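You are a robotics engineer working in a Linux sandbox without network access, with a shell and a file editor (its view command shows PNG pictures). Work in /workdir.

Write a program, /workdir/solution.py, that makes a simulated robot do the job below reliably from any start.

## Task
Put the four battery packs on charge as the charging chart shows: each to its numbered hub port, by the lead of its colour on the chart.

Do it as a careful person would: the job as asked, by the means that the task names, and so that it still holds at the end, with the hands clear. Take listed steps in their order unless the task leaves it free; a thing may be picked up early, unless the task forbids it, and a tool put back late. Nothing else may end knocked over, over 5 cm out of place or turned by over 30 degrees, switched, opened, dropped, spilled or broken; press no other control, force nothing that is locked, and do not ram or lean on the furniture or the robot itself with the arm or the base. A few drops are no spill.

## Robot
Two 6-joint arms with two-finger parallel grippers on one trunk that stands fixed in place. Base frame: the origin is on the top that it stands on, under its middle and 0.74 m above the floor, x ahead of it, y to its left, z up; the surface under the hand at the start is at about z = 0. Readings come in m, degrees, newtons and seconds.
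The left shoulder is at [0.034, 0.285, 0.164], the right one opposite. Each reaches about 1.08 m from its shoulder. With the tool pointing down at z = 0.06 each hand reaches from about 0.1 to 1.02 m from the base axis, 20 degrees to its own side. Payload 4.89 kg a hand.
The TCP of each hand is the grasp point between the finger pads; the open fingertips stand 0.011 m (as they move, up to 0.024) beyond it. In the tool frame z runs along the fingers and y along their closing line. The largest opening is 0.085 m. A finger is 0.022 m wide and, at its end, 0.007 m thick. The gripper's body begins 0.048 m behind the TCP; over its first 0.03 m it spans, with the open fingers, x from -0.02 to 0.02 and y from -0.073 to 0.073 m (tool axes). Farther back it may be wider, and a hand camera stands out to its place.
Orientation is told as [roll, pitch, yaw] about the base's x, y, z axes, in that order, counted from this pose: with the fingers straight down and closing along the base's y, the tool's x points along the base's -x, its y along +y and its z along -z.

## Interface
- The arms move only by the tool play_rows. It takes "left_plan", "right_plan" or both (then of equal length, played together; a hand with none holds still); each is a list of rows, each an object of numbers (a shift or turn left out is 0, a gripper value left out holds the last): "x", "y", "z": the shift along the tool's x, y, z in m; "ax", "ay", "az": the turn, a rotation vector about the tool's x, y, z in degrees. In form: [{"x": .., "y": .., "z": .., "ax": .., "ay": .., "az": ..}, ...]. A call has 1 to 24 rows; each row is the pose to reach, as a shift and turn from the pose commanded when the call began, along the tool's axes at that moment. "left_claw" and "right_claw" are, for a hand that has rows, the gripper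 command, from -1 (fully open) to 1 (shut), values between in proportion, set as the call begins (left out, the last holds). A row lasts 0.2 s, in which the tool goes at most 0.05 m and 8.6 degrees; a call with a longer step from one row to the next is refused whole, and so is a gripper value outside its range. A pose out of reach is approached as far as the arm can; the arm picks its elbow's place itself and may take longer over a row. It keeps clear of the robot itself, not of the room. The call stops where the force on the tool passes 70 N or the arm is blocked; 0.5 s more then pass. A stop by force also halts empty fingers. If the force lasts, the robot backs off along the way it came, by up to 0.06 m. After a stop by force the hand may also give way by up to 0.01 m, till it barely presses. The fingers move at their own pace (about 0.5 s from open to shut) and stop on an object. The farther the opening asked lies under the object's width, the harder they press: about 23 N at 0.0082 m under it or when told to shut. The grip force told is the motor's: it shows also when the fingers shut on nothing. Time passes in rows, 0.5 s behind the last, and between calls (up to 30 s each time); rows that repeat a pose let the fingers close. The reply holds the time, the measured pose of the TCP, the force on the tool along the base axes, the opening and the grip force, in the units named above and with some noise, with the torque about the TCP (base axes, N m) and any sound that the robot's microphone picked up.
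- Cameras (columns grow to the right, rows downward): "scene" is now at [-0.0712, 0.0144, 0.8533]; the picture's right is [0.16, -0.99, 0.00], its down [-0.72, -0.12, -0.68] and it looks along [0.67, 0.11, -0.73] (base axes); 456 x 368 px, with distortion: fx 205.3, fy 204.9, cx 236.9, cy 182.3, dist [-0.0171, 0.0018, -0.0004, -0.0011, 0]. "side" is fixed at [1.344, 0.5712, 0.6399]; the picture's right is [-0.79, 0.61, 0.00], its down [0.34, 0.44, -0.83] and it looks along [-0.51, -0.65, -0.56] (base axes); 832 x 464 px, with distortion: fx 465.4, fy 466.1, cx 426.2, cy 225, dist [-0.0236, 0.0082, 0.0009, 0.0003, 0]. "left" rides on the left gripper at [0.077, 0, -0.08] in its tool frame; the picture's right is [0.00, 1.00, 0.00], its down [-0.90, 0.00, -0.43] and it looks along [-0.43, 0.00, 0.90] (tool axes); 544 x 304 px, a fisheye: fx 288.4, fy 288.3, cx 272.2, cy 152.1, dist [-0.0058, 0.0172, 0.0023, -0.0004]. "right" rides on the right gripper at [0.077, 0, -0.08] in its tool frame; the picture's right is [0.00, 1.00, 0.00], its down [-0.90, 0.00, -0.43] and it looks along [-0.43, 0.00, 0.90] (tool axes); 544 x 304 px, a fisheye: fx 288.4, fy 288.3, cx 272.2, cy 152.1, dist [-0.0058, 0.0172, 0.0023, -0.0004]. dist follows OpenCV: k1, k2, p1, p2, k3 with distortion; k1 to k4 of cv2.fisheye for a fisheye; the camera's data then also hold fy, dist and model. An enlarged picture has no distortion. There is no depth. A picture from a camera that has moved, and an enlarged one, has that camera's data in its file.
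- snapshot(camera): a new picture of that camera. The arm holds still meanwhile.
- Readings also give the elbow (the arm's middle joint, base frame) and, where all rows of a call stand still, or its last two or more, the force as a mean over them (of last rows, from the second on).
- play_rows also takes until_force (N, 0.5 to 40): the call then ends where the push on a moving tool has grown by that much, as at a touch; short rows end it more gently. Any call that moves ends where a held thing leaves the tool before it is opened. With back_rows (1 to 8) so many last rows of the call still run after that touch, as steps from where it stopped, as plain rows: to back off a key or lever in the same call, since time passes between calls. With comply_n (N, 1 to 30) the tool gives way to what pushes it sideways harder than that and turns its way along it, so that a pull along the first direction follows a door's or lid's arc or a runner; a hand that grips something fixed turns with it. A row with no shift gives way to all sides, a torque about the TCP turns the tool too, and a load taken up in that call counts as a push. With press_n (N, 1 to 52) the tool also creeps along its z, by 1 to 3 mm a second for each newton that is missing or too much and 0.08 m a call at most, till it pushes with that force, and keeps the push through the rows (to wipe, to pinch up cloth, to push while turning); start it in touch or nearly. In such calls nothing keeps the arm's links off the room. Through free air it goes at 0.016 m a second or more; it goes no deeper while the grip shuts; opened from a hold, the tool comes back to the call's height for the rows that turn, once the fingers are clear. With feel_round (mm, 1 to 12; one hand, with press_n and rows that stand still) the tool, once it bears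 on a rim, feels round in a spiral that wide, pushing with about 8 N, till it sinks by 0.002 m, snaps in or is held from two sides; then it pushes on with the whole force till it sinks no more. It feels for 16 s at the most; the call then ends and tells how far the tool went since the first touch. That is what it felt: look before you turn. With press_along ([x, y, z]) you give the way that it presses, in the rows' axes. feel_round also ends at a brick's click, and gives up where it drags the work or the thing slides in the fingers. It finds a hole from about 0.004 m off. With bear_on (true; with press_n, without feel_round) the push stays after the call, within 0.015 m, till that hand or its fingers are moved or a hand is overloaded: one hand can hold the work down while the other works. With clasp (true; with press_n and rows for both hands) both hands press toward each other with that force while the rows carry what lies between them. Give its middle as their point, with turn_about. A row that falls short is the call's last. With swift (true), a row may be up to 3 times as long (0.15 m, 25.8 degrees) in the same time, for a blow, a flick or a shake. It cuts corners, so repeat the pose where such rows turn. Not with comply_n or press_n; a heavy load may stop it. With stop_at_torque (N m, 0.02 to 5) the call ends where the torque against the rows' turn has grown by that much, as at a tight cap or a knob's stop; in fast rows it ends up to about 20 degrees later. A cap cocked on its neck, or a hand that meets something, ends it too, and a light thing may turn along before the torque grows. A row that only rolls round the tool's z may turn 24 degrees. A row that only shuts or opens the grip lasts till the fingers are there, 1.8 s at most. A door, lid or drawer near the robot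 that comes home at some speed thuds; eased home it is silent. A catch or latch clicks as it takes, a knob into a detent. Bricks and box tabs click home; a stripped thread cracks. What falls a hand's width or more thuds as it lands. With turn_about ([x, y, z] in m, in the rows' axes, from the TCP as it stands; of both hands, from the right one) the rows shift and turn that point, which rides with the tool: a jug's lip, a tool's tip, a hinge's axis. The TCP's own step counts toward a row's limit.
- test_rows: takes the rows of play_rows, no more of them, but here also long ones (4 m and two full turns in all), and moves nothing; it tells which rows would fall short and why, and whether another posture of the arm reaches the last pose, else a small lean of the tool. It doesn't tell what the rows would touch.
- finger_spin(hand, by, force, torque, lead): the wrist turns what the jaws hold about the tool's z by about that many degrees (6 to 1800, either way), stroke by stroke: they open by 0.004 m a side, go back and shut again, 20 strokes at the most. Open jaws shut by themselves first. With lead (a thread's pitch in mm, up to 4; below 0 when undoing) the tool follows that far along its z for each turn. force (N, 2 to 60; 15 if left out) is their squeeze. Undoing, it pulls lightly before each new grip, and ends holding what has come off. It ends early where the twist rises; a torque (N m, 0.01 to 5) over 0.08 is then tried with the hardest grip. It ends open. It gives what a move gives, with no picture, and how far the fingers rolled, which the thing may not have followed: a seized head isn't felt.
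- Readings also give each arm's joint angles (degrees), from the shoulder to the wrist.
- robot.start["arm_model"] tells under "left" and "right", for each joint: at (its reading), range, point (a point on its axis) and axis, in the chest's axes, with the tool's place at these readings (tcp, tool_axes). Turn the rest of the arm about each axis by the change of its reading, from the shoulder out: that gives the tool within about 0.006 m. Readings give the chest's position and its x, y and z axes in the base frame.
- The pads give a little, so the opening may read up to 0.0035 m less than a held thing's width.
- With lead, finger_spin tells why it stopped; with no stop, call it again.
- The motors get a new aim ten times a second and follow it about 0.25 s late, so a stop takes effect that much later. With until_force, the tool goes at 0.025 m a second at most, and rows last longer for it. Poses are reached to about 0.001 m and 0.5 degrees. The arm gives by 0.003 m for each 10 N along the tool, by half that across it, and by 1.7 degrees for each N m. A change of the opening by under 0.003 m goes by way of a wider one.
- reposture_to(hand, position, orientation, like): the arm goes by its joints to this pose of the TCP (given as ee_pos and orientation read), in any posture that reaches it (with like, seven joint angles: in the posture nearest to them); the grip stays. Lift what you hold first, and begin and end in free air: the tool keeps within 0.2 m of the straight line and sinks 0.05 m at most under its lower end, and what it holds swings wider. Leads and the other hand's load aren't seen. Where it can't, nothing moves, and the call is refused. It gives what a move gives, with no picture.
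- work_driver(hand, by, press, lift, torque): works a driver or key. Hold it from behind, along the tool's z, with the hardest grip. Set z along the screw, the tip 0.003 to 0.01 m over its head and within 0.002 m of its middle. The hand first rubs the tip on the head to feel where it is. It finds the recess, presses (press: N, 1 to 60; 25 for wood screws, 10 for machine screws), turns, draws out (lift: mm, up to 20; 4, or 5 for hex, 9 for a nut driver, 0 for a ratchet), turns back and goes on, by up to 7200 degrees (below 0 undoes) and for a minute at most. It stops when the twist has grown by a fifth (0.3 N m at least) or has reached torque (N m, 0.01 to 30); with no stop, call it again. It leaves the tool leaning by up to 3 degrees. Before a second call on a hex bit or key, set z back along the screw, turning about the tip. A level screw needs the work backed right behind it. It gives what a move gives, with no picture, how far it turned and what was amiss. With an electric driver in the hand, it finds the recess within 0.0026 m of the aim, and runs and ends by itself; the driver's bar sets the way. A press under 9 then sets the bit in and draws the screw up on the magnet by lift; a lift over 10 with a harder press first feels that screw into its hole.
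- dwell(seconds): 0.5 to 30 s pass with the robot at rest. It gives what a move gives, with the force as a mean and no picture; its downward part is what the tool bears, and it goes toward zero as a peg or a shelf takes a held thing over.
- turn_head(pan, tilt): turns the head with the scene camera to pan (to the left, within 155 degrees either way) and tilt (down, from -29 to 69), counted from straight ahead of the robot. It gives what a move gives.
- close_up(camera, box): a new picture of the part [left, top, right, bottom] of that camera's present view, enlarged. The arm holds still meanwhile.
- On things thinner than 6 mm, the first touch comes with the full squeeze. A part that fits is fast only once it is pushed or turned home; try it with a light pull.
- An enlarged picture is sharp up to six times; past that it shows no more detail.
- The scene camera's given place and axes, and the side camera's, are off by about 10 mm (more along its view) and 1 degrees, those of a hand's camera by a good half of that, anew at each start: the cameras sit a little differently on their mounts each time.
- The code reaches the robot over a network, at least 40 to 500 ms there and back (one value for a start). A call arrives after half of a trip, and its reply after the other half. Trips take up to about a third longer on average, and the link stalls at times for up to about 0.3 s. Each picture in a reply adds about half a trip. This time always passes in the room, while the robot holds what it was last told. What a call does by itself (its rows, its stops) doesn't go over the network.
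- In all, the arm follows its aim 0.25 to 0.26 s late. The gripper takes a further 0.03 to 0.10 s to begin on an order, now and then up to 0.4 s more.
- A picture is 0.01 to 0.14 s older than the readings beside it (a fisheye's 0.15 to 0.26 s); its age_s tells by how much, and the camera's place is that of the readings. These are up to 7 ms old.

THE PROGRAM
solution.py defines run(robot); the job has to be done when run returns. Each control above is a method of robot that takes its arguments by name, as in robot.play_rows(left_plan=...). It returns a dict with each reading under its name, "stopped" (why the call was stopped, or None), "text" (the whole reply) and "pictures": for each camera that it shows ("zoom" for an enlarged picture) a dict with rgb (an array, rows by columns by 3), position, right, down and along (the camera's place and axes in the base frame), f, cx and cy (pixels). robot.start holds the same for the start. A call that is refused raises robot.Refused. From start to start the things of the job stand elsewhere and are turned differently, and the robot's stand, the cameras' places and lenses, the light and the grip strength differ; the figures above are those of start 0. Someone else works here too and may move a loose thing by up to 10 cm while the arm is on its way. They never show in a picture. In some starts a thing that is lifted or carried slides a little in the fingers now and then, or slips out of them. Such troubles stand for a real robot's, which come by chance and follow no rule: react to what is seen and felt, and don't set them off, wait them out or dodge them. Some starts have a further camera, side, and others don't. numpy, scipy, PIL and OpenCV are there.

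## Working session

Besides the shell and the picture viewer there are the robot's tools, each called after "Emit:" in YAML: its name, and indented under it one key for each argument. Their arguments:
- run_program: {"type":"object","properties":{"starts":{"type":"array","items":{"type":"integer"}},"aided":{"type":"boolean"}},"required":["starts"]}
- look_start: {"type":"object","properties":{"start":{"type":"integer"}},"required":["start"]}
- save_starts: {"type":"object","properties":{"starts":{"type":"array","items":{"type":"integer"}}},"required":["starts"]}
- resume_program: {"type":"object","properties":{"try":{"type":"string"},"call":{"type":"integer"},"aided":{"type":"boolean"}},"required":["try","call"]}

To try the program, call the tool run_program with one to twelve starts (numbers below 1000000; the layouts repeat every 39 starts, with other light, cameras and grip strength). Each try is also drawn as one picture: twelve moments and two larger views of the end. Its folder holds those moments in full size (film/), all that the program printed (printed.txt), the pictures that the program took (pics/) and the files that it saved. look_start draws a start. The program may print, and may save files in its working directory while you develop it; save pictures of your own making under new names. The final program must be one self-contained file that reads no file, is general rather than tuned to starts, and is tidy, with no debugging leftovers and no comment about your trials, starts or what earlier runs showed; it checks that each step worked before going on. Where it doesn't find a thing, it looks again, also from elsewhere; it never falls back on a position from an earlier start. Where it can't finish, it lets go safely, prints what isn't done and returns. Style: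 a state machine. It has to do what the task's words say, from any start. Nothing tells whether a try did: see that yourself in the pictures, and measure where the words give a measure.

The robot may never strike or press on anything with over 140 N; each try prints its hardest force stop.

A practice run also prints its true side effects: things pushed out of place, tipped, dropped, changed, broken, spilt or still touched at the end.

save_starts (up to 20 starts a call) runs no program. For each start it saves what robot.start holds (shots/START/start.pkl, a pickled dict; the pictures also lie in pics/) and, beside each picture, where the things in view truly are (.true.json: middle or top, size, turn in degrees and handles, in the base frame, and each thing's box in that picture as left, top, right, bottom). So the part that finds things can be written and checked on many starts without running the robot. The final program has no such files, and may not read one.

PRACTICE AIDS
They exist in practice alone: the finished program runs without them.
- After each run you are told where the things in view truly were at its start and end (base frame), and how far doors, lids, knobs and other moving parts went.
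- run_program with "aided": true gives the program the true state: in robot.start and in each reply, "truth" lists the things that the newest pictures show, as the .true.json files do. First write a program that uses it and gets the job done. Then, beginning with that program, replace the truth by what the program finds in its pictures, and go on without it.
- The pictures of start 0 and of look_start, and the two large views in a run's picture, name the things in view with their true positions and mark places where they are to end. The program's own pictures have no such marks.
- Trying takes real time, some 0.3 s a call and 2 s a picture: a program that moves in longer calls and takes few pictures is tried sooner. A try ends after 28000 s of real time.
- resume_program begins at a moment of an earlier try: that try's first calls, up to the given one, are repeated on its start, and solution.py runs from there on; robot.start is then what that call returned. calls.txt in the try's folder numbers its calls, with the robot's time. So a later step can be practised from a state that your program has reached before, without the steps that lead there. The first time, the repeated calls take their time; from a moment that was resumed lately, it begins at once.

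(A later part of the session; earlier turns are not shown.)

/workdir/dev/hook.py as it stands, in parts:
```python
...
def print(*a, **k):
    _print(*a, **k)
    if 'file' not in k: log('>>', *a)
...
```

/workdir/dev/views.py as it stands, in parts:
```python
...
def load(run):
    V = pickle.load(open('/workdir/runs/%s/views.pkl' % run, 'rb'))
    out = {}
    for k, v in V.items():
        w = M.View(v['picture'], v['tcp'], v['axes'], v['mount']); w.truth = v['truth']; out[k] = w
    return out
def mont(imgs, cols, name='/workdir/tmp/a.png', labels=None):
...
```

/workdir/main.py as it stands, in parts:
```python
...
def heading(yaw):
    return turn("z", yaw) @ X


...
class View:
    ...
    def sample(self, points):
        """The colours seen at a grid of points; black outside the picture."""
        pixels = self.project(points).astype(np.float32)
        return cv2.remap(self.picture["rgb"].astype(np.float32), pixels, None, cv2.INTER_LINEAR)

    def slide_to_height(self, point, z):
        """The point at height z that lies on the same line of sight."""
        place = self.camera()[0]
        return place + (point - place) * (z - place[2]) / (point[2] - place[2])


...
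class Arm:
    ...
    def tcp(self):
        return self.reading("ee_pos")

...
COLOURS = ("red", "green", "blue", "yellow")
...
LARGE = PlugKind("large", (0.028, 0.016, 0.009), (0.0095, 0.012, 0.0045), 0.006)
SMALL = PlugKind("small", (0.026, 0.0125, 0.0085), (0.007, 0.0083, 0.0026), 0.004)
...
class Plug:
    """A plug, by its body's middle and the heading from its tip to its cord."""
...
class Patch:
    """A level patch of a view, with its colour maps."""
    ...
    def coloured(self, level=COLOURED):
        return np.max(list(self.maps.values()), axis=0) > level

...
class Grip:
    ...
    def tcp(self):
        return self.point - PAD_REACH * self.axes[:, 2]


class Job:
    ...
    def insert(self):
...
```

View /workdir/tmp/a.png

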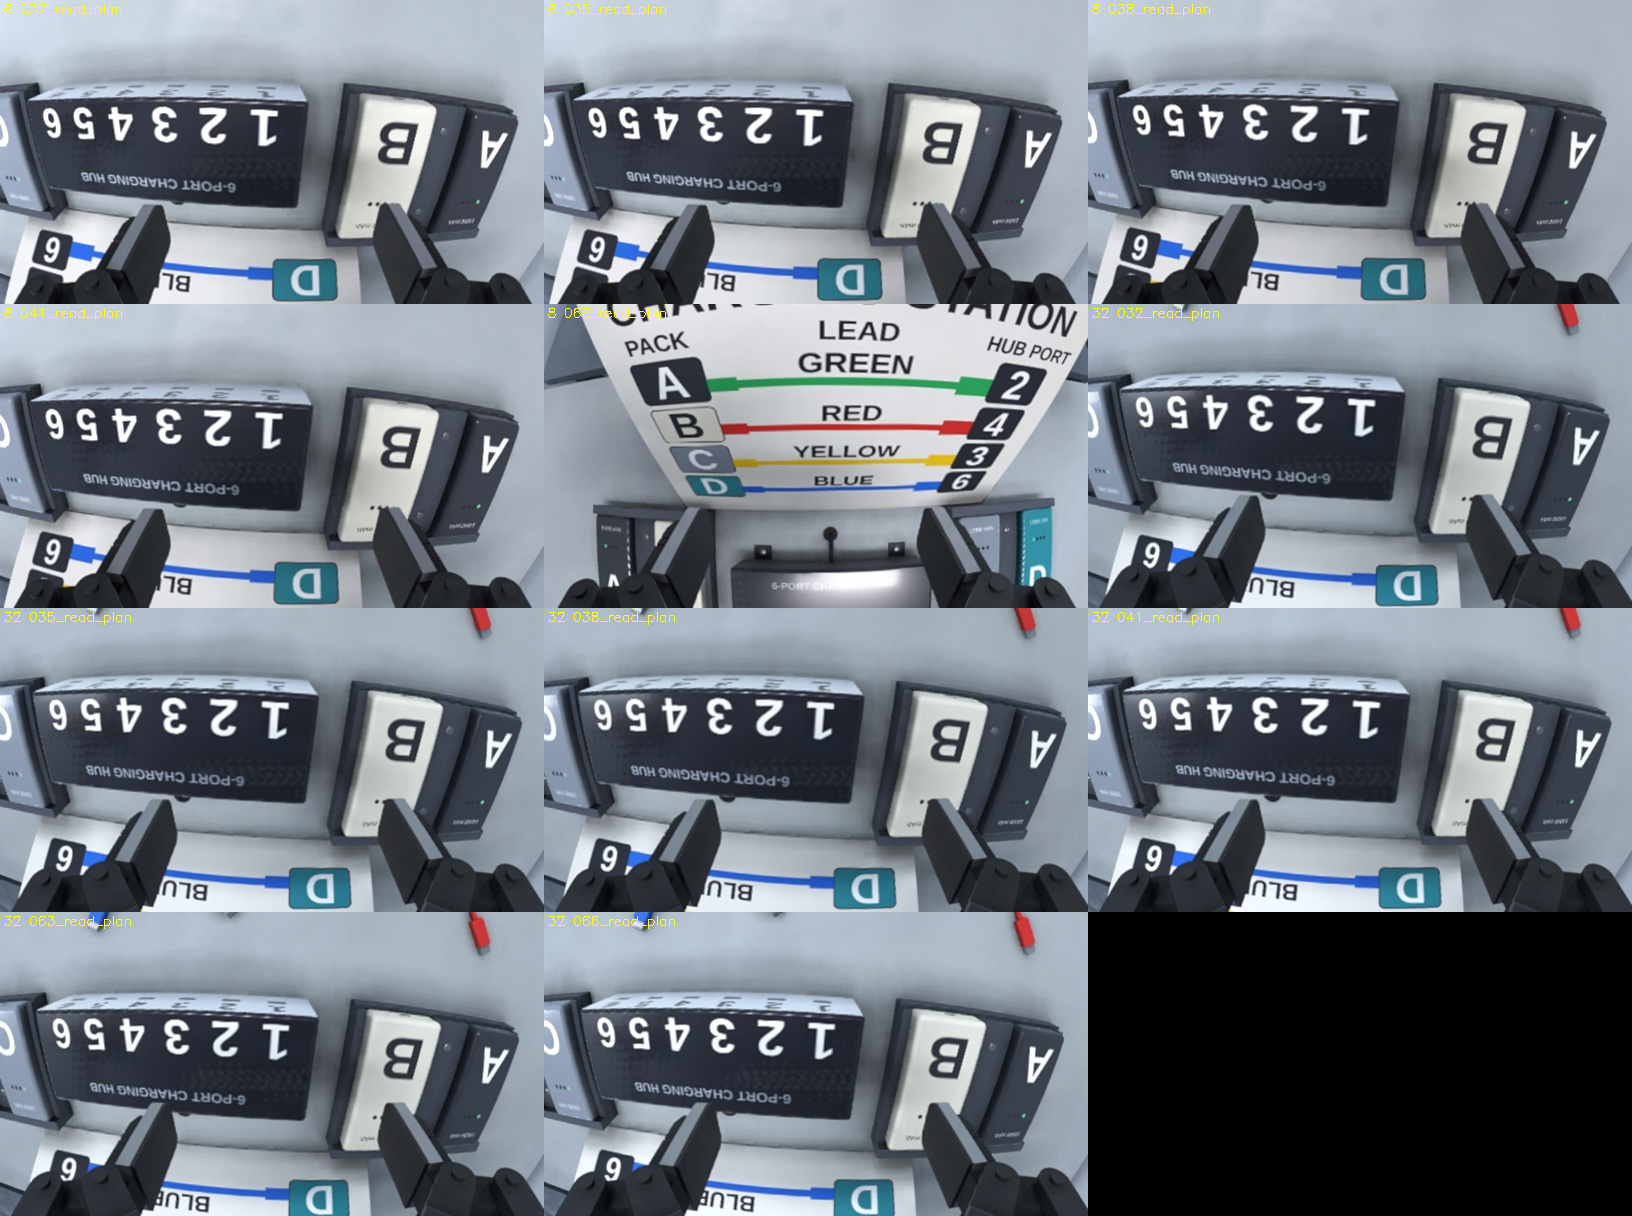

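```bash
cd /workdir && cat > tmp/cords.py <<'E'
import sys; sys.path.insert(0,'/workdir/dev')
from views import *
from main import *
from scipy.sparse import coo_matrix
from scipy.sparse.csgraph import dijkstra
from scipy.optimize import brentq
from scipy.ndimage import uniform_filter1d

def trace_cord(patch, colour, start, end):
    shown = cv2.GaussianBlur(np.clip(patch.maps[colour], 0, 1).astype(np.float32), (0, 0), 1.0)[::2, ::2]
    toll = 1.0 / (0.02 + np.clip(shown - 0.2, 0, 1) + 0.1 * patch.coloured()[::2, ::2]).ravel()
    points = patch.points[::2, ::2]
    index = np.arange(toll.size).reshape(points.shape[:2])
    pairs = [(index[:, 1:], index[:, :-1]), (index[1:], index[:-1]), (index[1:, 1:], index[:-1, :-1]), (index[1:, :-1], index[:-1, 1:])]
    a, b = (np.concatenate([pair[i].ravel() for pair in pairs]) for i in (0, 1))
    points = points.reshape(-1, 3)
    graph = coo_matrix(((toll[a] + toll[b]) * np.linalg.norm(points[a] - points[b], axis=1), (a, b)), (toll.size,) * 2)
    first, last = (np.argmin(np.linalg.norm(points - p, axis=1)) for p in (start, end))
    before = dijkstra(graph, False, last, return_predecessors=True)[1]
    path = [first]
    while path[-1] != last: path.append(before[path[-1]])
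    return uniform_filter1d(points[path], 5, axis=0, mode='nearest')[::3]

def bend(a, b, L=0.44, back=0.02):
    t = np.linspace(0, 1, 45)[:, None]
    def curve(k):
        p, q = a.middle + heading(a.yaw) * back, b.middle + heading(b.yaw) * back
        return (1 - t) ** 3 * p + 3 * t * (1 - t) ** 2 * (p + k * heading(a.yaw)) + 3 * t * t * (1 - t) * (q + k * heading(b.yaw)) + t ** 3 * q
    return min((curve(k) for k in np.arange(0, .35, .005)), key=lambda c: abs(np.linalg.norm(np.diff(c, axis=0), axis=1).sum() - L))

def true_plugs(v):
    out = {}
    for n, t in v.truth.items():
        if n.endswith('plug'):
            z, col, _ = n.split(); k = LARGE if z == 'large' else SMALL
            out[col, k] = Plug(col, k, np.array(t['centre']), t['yaw'] - 90)
    return out
if __name__ == '__main__':
    ims = []; lab = []
    for s in map(int, sys.argv[1].split(',')):
        V = load('012_start%d' % s); prev = None
        for k in [k for k in V if 'overview' in k]:
            v = V[k]
            if abs(v.tcp[1] + .03) > .12: continue
            P = true_plugs(v)
            key = sorted((c, kk.name) for (c, kk), p in P.items() if p.middle[2] > .02)
            if key == prev: continue
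            prev = key
            patch = Patch(v, np.array([.90, v.tcp[1] - .05, .003]), .36, .76, .001); im = np.ascontiguousarray(v.sample(patch.points).astype(np.uint8))
            px = lambda c: np.int32(((c - patch.points[0, 0]) / .001)[:, 1::-1]).copy()
            for c in COLOURS:
                if (c, LARGE) not in P or (c, SMALL) not in P: continue
                a, b = P[c, LARGE], P[c, SMALL]
                tr = trace_cord(patch, c, *(v.slide_to_height(p.middle + heading(p.yaw) * .02, .003) for p in (a, b)))
                cv2.polylines(im, [px(tr)], False, (0, 0, 0), 1)
                if max(a.middle[2], b.middle[2]) > .02: cv2.polylines(im, [px(bend(a, b, .42))], False, (255, 255, 255), 1)
            ims.append(cv2.resize(im, None, fx=.8, fy=.8, interpolation=cv2.INTER_AREA)); lab.append('%d %s' % (s, k))
    mont(ims, 3, labels=lab)
E
time python3 tmp/cords.py 19,32,9
```

```text
real	0m11.694s
user	0m10.859s
sys	0m0.771s
```

View /workdir/tmp/a.png

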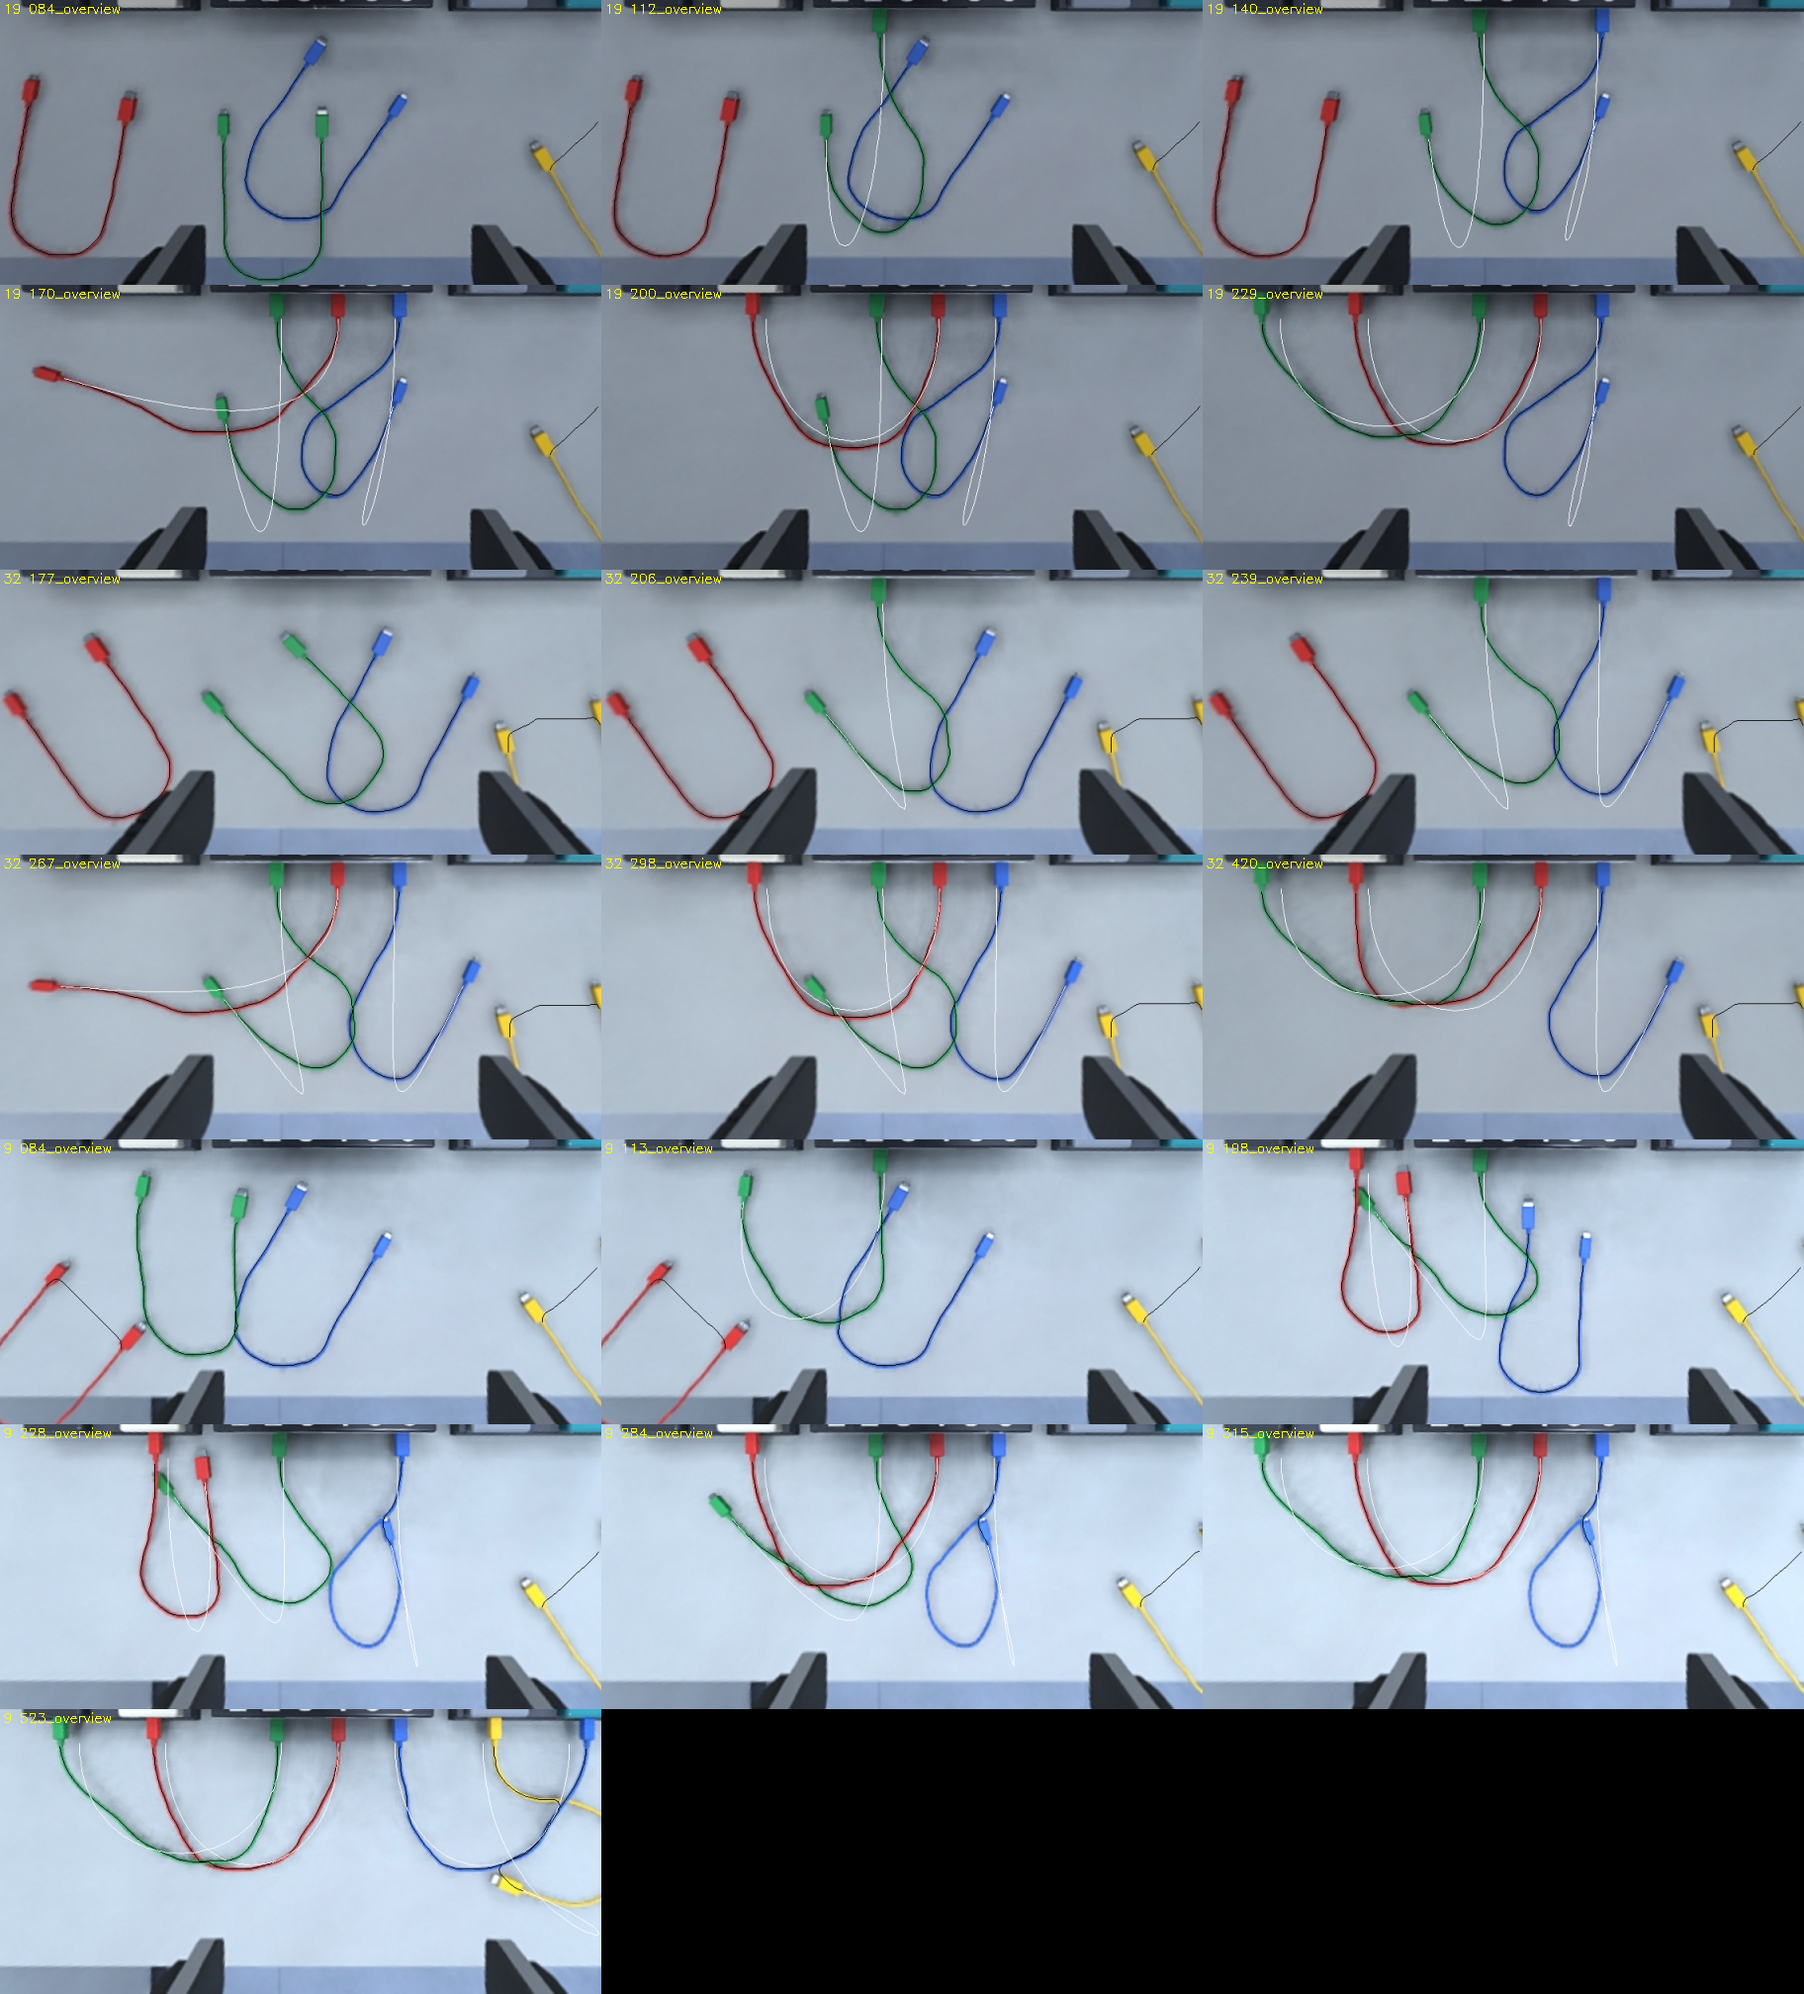

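```bash
cd /workdir && cat > tmp/sim.py <<'E'
import sys, time; sys.path.insert(0,'/workdir/tmp')
from cords import *
import pickle, os
def resample(line, n):
    run = np.r_[0, np.cumsum(np.linalg.norm(np.diff(line, axis=0), axis=1))]
    return np.array([np.interp(np.linspace(0, run[-1], n), run, c) for c in line.T]).T, run[-1]
if not os.path.exists('/workdir/tmp/moves.pkl'):
    moves = []
    for run in ['010_start0'] + ['012_start%d' % s for s in (4, 8, 9, 12, 13, 14, 19, 24, 32, 37)]:
        V = load(run); ks = [k for k in V if 'overview' in k]; groups = []
        for k in ks:
            if groups and int(k[:3]) - int(groups[-1][-1][:3]) < 5: groups[-1].append(k)
            else: groups.append([k])
        states = []
        for g in groups:
            P = true_plugs(V[g[-1]]); T = {}
            for c in COLOURS:
                if (c, LARGE) not in P or (c, SMALL) not in P: continue
                a, b = P[c, LARGE], P[c, SMALL]; v = min((V[k] for k in g), key=lambda v: abs(v.tcp[1] - (a.middle[1] + b.middle[1]) / 2))
                patch = Patch(v, np.array([.91, v.tcp[1], .003]), .38, .86, .001)
                tr = trace_cord(patch, c, *(v.slide_to_height(p.middle + heading(p.yaw) * .02, .003) for p in (a, b)))
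                for p, order in ((a, 1), (b, -1)):
                    if p.middle[2] > .02:
                        z = np.maximum(.003, .028 - np.maximum(np.arange(len(tr)) * .0065 - .015, 0) * .25)[::order]
                        tr = np.array([v.slide_to_height(q, max(h, q[2])) for q, h in zip(tr, z)])
                line, L = resample(np.vstack([a.middle, tr, b.middle])[:, :2], 25)
                T[c] = (a, b, line, L)
            states.append(T)
        for s0, s1 in zip(states, states[1:]):
            for c in s0:
                if c in s1 and min(s0[c][3], s1[c][3]) > .44:
                    for e in (0, 1):
                        if s0[c][e].middle[2] < .02 < s1[c][e].middle[2]:
                            o = 1 if e == 0 else -1
                            moves.append(dict(run=run, c=c, old=s0[c][2][::o], new=s1[c][2][::o], to=s1[c][e].middle[:2], anchored=s0[c][1 - e].middle[2] > .02, L=(s0[c][3], s1[c][3])))
    pickle.dump(moves, open('/workdir/tmp/moves.pkl', 'wb'))
moves = pickle.load(open('/workdir/tmp/moves.pkl', 'rb'))
LEN = .48
def drawn(line, to, yaw, anchored, stiff=.15, plugw=4, eps=.003, rest=0.0, free=0):
    old = line[:, 0] + 1j * line[:, 1]; step = LEN / (len(line) - 1)
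    hold = np.ones(len(line) - 1); hold[-2:] = 300 if anchored else plugw; hold[:free] = 0
    begin = np.unwrap(np.r_[np.radians(yaw), np.angle(np.diff(old))]); was = np.diff(begin)[1:] * rest
    def shape(a): return complex(*to[:2]) + np.cumsum(step * np.exp(1j * np.r_[np.radians(yaw), a]))
    def work(a):
        slip = shape(a) - old[1:]; size = np.hypot(np.abs(slip), eps); b = np.diff(np.r_[np.radians(yaw), a]) - was
        pull = np.cumsum((hold * slip / size)[::-1])[::-1][1:]
        return hold @ size + stiff * b @ b, np.real(np.conj(pull) * 1j * step * np.exp(1j * a)) + 2 * stiff * (b - np.r_[b[1:], 0])
    r = minimize(work, begin[2:], jac=True, method='L-BFGS-B'); p = np.r_[complex(*to[:2]), shape(r.x)]
    return np.c_[p.real, p.imag]
def err(m, **k):
    p = drawn(m['old'], m['to'], 0, m['anchored'], **k); fine = resample(p, 200)[0]
    return np.linalg.norm(m['new'][:, None] - fine, axis=-1).min(axis=1).mean(), np.linalg.norm(p[-1] - m['new'][-1]), p
if __name__ == '__main__':
    print(len(moves), np.percentile([m['L'] for m in moves], [10, 50, 90]))
    for stiff in (.3, .6, 1.2, 2.5):
        for plugw in (1, 3, 8):
            for rest, free in ((0, 0), (0, 6), (.4, 6)):
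                t = time.time(); e = np.array([err(m, stiff=stiff, plugw=plugw, rest=rest, free=free)[:2] for m in moves]) * 1000
                print(stiff, plugw, rest, free, 'mean %.1f p90 %.1f  end mean %.1f p90 %.1f  %.0f ms' % (e[:, 0].mean(), np.percentile(e[:, 0], 90), e[:, 1].mean(), np.percentile(e[:, 1], 90), (time.time() - t) * 1000 / len(moves)))
E
OMP_NUM_THREADS=1 python3 tmp/sim.py
```

```text
67 [0.47082651 0.47485604 0.48045885]
0.3 1 0 0 mean 15.8 p90 30.9  end mean 6.9 p90 30.8  18 ms
0.3 1 0 6 mean 15.3 p90 30.0  end mean 6.9 p90 30.9  19 ms
0.3 1 0.4 6 mean 14.9 p90 28.5  end mean 6.7 p90 30.5  18 ms
0.3 3 0 0 mean 15.7 p90 30.3  end mean 5.2 p90 20.1  19 ms
0.3 3 0 6 mean 15.2 p90 29.4  end mean 5.2 p90 20.3  22 ms
0.3 3 0.4 6 mean 14.8 p90 28.1  end mean 5.2 p90 21.4  19 ms
0.3 8 0 0 mean 15.8 p90 30.5  end mean 4.7 p90 12.6  18 ms
0.3 8 0 6 mean 15.3 p90 29.6  end mean 4.7 p90 12.7  19 ms
0.3 8 0.4 6 mean 14.9 p90 28.3  end mean 4.7 p90 13.3  21 ms
0.6 1 0 0 mean 14.8 p90 29.8  end mean 13.1 p90 54.0  17 ms
0.6 1 0 6 mean 14.3 p90 28.9  end mean 13.1 p90 53.6  24 ms
0.6 1 0.4 6 mean 13.3 p90 26.6  end mean 11.1 p90 48.4  26 ms
0.6 3 0 0 mean 13.8 p90 26.0  end mean 5.6 p90 24.2  29 ms
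0.6 3 0 6 mean 13.3 p90 25.0  end mean 5.6 p90 24.4  29 ms
0.6 3 0.4 6 mean 12.6 p90 23.3  end mean 5.6 p90 25.2  29 ms
0.6 8 0 0 mean 13.9 p90 26.6  end mean 5.2 p90 19.3  23 ms
0.6 8 0 6 mean 13.4 p90 25.7  end mean 5.2 p90 19.6  19 ms
0.6 8 0.4 6 mean 12.7 p90 24.0  end mean 5.1 p90 20.8  18 ms
1.2 1 0 0 mean 16.5 p90 28.7  end mean 40.8 p90 116.4  18 ms
1.2 1 0 6 mean 16.2 p90 29.0  end mean 41.2 p90 117.5  14 ms
1.2 1 0.4 6 mean 12.6 p90 23.8  end mean 23.2 p90 60.3  16 ms
1.2 3 0 0 mean 12.7 p90 22.7  end mean 9.9 p90 35.1  17 ms
1.2 3 0 6 mean 12.2 p90 21.9  end mean 9.9 p90 34.4  18 ms
1.2 3 0.4 6 mean 10.7 p90 19.1  end mean 8.1 p90 31.7  18 ms
1.2 8 0 0 mean 12.0 p90 22.2  end mean 5.6 p90 24.5  18 ms
1.2 8 0 6 mean 11.5 p90 21.4  end mean 5.6 p90 24.6  23 ms
1.2 8 0.4 6 mean 10.4 p90 19.2  end mean 5.4 p90 23.9  25 ms
2.5 1 0 0 mean 20.8 p90 37.7  end mean 97.6 p90 286.1  23 ms
2.5 1 0 6 mean 20.7 p90 37.9  end mean 98.3 p90 286.0  17 ms
2.5 1 0.4 6 mean 15.0 p90 27.9  end mean 51.2 p90 156.2  23 ms
2.5 3 0 0 mean 16.4 p90 29.5  end mean 47.5 p90 145.5  22 ms
2.5 3 0 6 mean 16.4 p90 29.6  end mean 47.6 p90 146.8  20 ms
2.5 3 0.4 6 mean 10.9 p90 21.9  end mean 21.6 p90 57.5  19 ms
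2.5 8 0 0 mean 10.5 p90 18.7  end mean 7.3 p90 29.5  20 ms
2.5 8 0 6 mean 10.3 p90 18.8  end mean 7.3 p90 29.2  15 ms
2.5 8 0.4 6 mean 8.7 p90 16.3  end mean 6.1 p90 24.5  14 ms
```

```bash
cd /workdir && ls && wc -l src/* && cat src/a_base.py
```

```text
dev
main.py
pics
runs
shots
solution.py
src
start0
tmp
  234 src/a_base.py
   49 src/b_glyphs.py
  100 src/c_labels.py
  227 src/d_things.py
  500 src/e_job.py
 1110 total
"""Puts the battery packs on charge as the charging chart shows.

Lengths are in metres and angles in degrees, in the robot's base frame. The table is z = 0.
"""
from collections import Counter
from dataclasses import dataclass

import cv2
import numpy as np
from scipy.optimize import least_squares, minimize
from scipy.spatial.transform import Rotation

X, Y, Z = np.eye(3)
FINGERS_DOWN = np.diag([-1.0, 1.0, -1.0])


class Trouble(Exception):
    """A step did not work out."""


# ---------------------------------------------------------------- geometry

def turn(axes, angles):
    return Rotation.from_euler(axes, angles, degrees=True).as_matrix()


def heading(yaw):
    return turn("z", yaw) @ X


def tool_axes(yaw=0.0, tilt=0.0):
    """Fingers down and closing across the heading, their tips leaning along it by tilt."""
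    return turn("z", yaw) @ turn("y", -tilt) @ FINGERS_DOWN


def tool_yaw(axes):
    return np.degrees(np.arctan2(-axes[0, 1], axes[1, 1]))


def wrap(angle):
    return (angle + 180.0) % 360.0 - 180.0


def at_height(point, z):
    return np.array([point[0], point[1], z])


def segment_distance(points, a, b):
    share = np.clip((points - a) @ (b - a) / max((b - a) @ (b - a), 1e-12), 0.0, 1.0)
    return np.linalg.norm(points - a - share[..., None] * (b - a), axis=-1)


# ---------------------------------------------------------------- cameras

CAMERA_PLACE = np.array([0.077, 0.0, -0.08])
CAMERA_AXES = turn("y", -25.5) @ np.array([Y, -X, Z]).T


@dataclass
class View:
    """A picture of a hand camera, with the tool's pose and the correction of the camera's mount."""
    picture: dict
    tcp: np.ndarray
    axes: np.ndarray
    mount: np.ndarray

    def camera(self):
        axes = self.axes @ CAMERA_AXES
        place = self.tcp + self.axes @ CAMERA_PLACE + axes @ self.mount[:3]
        return place, axes @ Rotation.from_rotvec(self.mount[3:]).as_matrix()

    def project(self, points):
        place, axes = self.camera()
        x, y, z = np.moveaxis((points - place) @ axes, -1, 0)
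        lens = self.picture
        if lens.get("model") == "fisheye":
            radius = np.maximum(np.hypot(x, y), 1e-9)
            angle = np.arctan2(radius, z)
            scale = angle * np.polyval([*lens["dist"][::-1], 1.0], angle ** 2) / radius
        else:
            scale = 1.0 / np.maximum(z, 1e-6)
        return np.stack([x * scale * lens["f"] + lens["cx"],
                         y * scale * lens.get("fy", lens["f"]) + lens["cy"]], axis=-1)

    def sample(self, points):
        """The colours seen at a grid of points; black outside the picture."""
        pixels = self.project(points).astype(np.float32)
        return cv2.remap(self.picture["rgb"].astype(np.float32), pixels, None, cv2.INTER_LINEAR)

    def slide_to_height(self, point, z):
        """The point at height z that lies on the same line of sight."""
        place = self.camera()[0]
        return place + (point - place) * (z - place[2]) / (point[2] - place[2])


def grid(centre, rows, columns, step, down=X, right=Y):
    """The points of a flat patch, rows by columns in size, as the pixels of a picture."""
    a, b = ((np.arange(n) - (n - 1) / 2) * step for n in (round(rows / step), round(columns / step)))
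    return centre + a[:, None, None] * down + b[None, :, None] * right


# ---------------------------------------------------------------- arms

ROW_SHIFT, ROW_TURN, MOST_ROWS = 0.04, 8.0, 24
JOINTS = [0, 1, 3, 4, 5, 6]
SHOULDER_RADIUS, UPPER_ARM_RADIUS, ELBOW_RADIUS, FOREARM_RADIUS = 0.082, 0.052, 0.084, 0.042


class Link:
    """The robot, with its newest readings."""

    def __init__(self, robot):
        self.robot = robot
        self.readings = robot.start

    def call(self, control, **arguments):
        try:
            reply = getattr(self.robot, control)(**arguments)
        except self.robot.Refused as refusal:
            raise Trouble(f"{control} was refused: {refusal}") from refusal
        if "left_ee_pos" in reply:
            self.readings = reply
        return reply


class Arm:
    def __init__(self, link, name):
        self.link, self.name = link, name
        self.side = 1 if name == "left" else -1
        self.mount = np.zeros(6)
        start = link.robot.start
        model, chest = start["arm_model"][name], np.array(start["chest position"])
        self.rest = np.radians(model["at"])[JOINTS]
        self.limits = np.radians(model["range"])[JOINTS]
        self.pivots = np.array(model["point"])[JOINTS] + chest
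        self.hinges = np.array(model["axis"])[JOINTS]
        self.hinges /= np.linalg.norm(self.hinges, axis=1, keepdims=True)
        self.rest_tcp, self.rest_axes = model["tcp"] + chest, np.array(model["tool_axes"]).T

    def reading(self, what):
        return np.array(self.link.readings[f"{self.name}_{what}"])

    @property
    def tcp(self):
        return self.reading("ee_pos")

    @property
    def axes(self):
        return turn("xyz", self.reading("orientation")) @ FINGERS_DOWN

    @property
    def gap(self):
        return float(self.reading("finger_gap"))

    def forward(self, angles):
        """The tool's place and axes, and each joint's pivot and hinge, at these joint angles."""
        rotation, shift, pivots, hinges = np.eye(3), np.zeros(3), [], []
        steps = Rotation.from_rotvec(self.hinges * (angles - self.rest)[:, None]).as_matrix()
        for pivot, hinge, step in zip(self.pivots, self.hinges, steps):
            pivots.append(rotation @ pivot + shift)
            hinges.append(rotation @ hinge)
            shift = shift + rotation @ (pivot - step @ pivot)
            rotation = rotation @ step
        return rotation @ self.rest_tcp + shift, rotation @ self.rest_axes, np.array(pivots), np.array(hinges)

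    def clearance(self, tcp, axes, obstacles):
        """The room between the arm's links and the obstacle points; far below zero if out of reach."""
        angles = self.rest.copy()
        angles[-1] += self.side * np.radians(tool_yaw(axes) - tool_yaw(self.rest_axes))
        for _ in range(60):
            place, rotation, pivots, hinges = self.forward(angles)
            error = np.r_[tcp - place, 0.3 * Rotation.from_matrix(axes @ rotation.T).as_rotvec()]
            if np.linalg.norm(error) < 3e-4:
                break
            jacobian = np.vstack([np.cross(hinges, place - pivots).T, 0.3 * hinges.T])
            step = jacobian.T @ np.linalg.solve(jacobian @ jacobian.T + 1e-4 * np.eye(6), error)
            angles = np.clip(angles + step * min(1.0, 0.3 / np.abs(step).max()), *self.limits.T)
        else:
            return -1.0
        shoulder, elbow, wrist = pivots[1:4]
        upper_end = elbow + hinges[1] * ((shoulder - elbow) @ hinges[1])
        links = [(shoulder, shoulder, SHOULDER_RADIUS), (shoulder, upper_end, UPPER_ARM_RADIUS),
                 (upper_end, elbow, ELBOW_RADIUS), (elbow, wrist, FOREARM_RADIUS)]
        return min(segment_distance(obstacles, a, b).min() - radius for a, b, radius in links)

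    def play(self, rows, **options):
        plan = [dict(zip(("x", "y", "z", "ax", "ay", "az"), map(float, row))) for row in rows]
        return self.link.call("play_rows", **{f"{self.name}_plan": plan}, **options)

    def move(self, tcp, axes=None, pace=ROW_SHIFT):
        """Goes straight to a pose, by pace a row."""
        axes = self.axes if axes is None else axes
        while True:
            shift = self.axes.T @ (tcp - self.tcp)
            spin = Rotation.from_matrix(self.axes.T @ axes).as_rotvec(degrees=True)
            count = int(np.ceil(max(np.linalg.norm(shift) / pace, np.linalg.norm(spin) / ROW_TURN, 1)))
            reply = self.play([np.r_[shift, spin] * (i + 1) / count for i in range(min(count, MOST_ROWS))])
            if reply["stopped"]:
                raise Trouble(reply["stopped"])
            if count <= MOST_ROWS:
                return

    def settle(self, tcp, axes, within=0.0006):
        """Goes to a pose and corrects it while it is measurably off."""
        for _ in range(4):
            self.move(tcp, axes, pace=0.02)
            if np.linalg.norm(self.tcp - tcp) < within:
                return

    def push(self, shift, force, pace=0.002):
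        """Goes by shift till the push has grown by force, and stops pressing there; gives the reply."""
        goal, count = self.tcp + shift, int(np.clip(np.ceil(np.linalg.norm(shift) / pace), 1, MOST_ROWS))
        reply = self.play([self.axes.T @ shift * (i + 1) / count for i in range(count)], until_force=force)
        if not reply["stopped"] and np.linalg.norm(self.tcp - goal) > 0.002:
            self.play([self.axes.T @ (self.tcp - goal)])
        return reply

    def grip(self, gap):
        claw = float(np.clip(1.0 - gap / 0.0425, -1.0, 1.0))
        self.play([np.zeros(3)], **{f"{self.name}_claw": claw})

    def look(self, at=None, span=0.1):
        """A picture of the hand's camera; with at, an enlarged one of span around that point."""
        self.link.call("dwell", seconds=0.5)
        wide = View(self.link.robot.start["pictures"][self.name], self.tcp, self.axes, self.mount)
        if at is None:
            picture = self.link.call("snapshot", camera=self.name)["pictures"][self.name]
        else:
            size = np.array(wide.picture["rgb"].shape[1::-1])
            side = min(round(span * wide.picture["f"] / np.linalg.norm(at - wide.camera()[0])), size.min())
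            corner = np.clip(np.round(wide.project(at) - side / 2), 0, size - side)
            box = [int(value) for value in (*corner, *(corner + side))]
            picture = self.link.call("close_up", camera=self.name, box=box)["pictures"]["zoom"]
        return View(picture, wide.tcp, wide.axes, self.mount)
```

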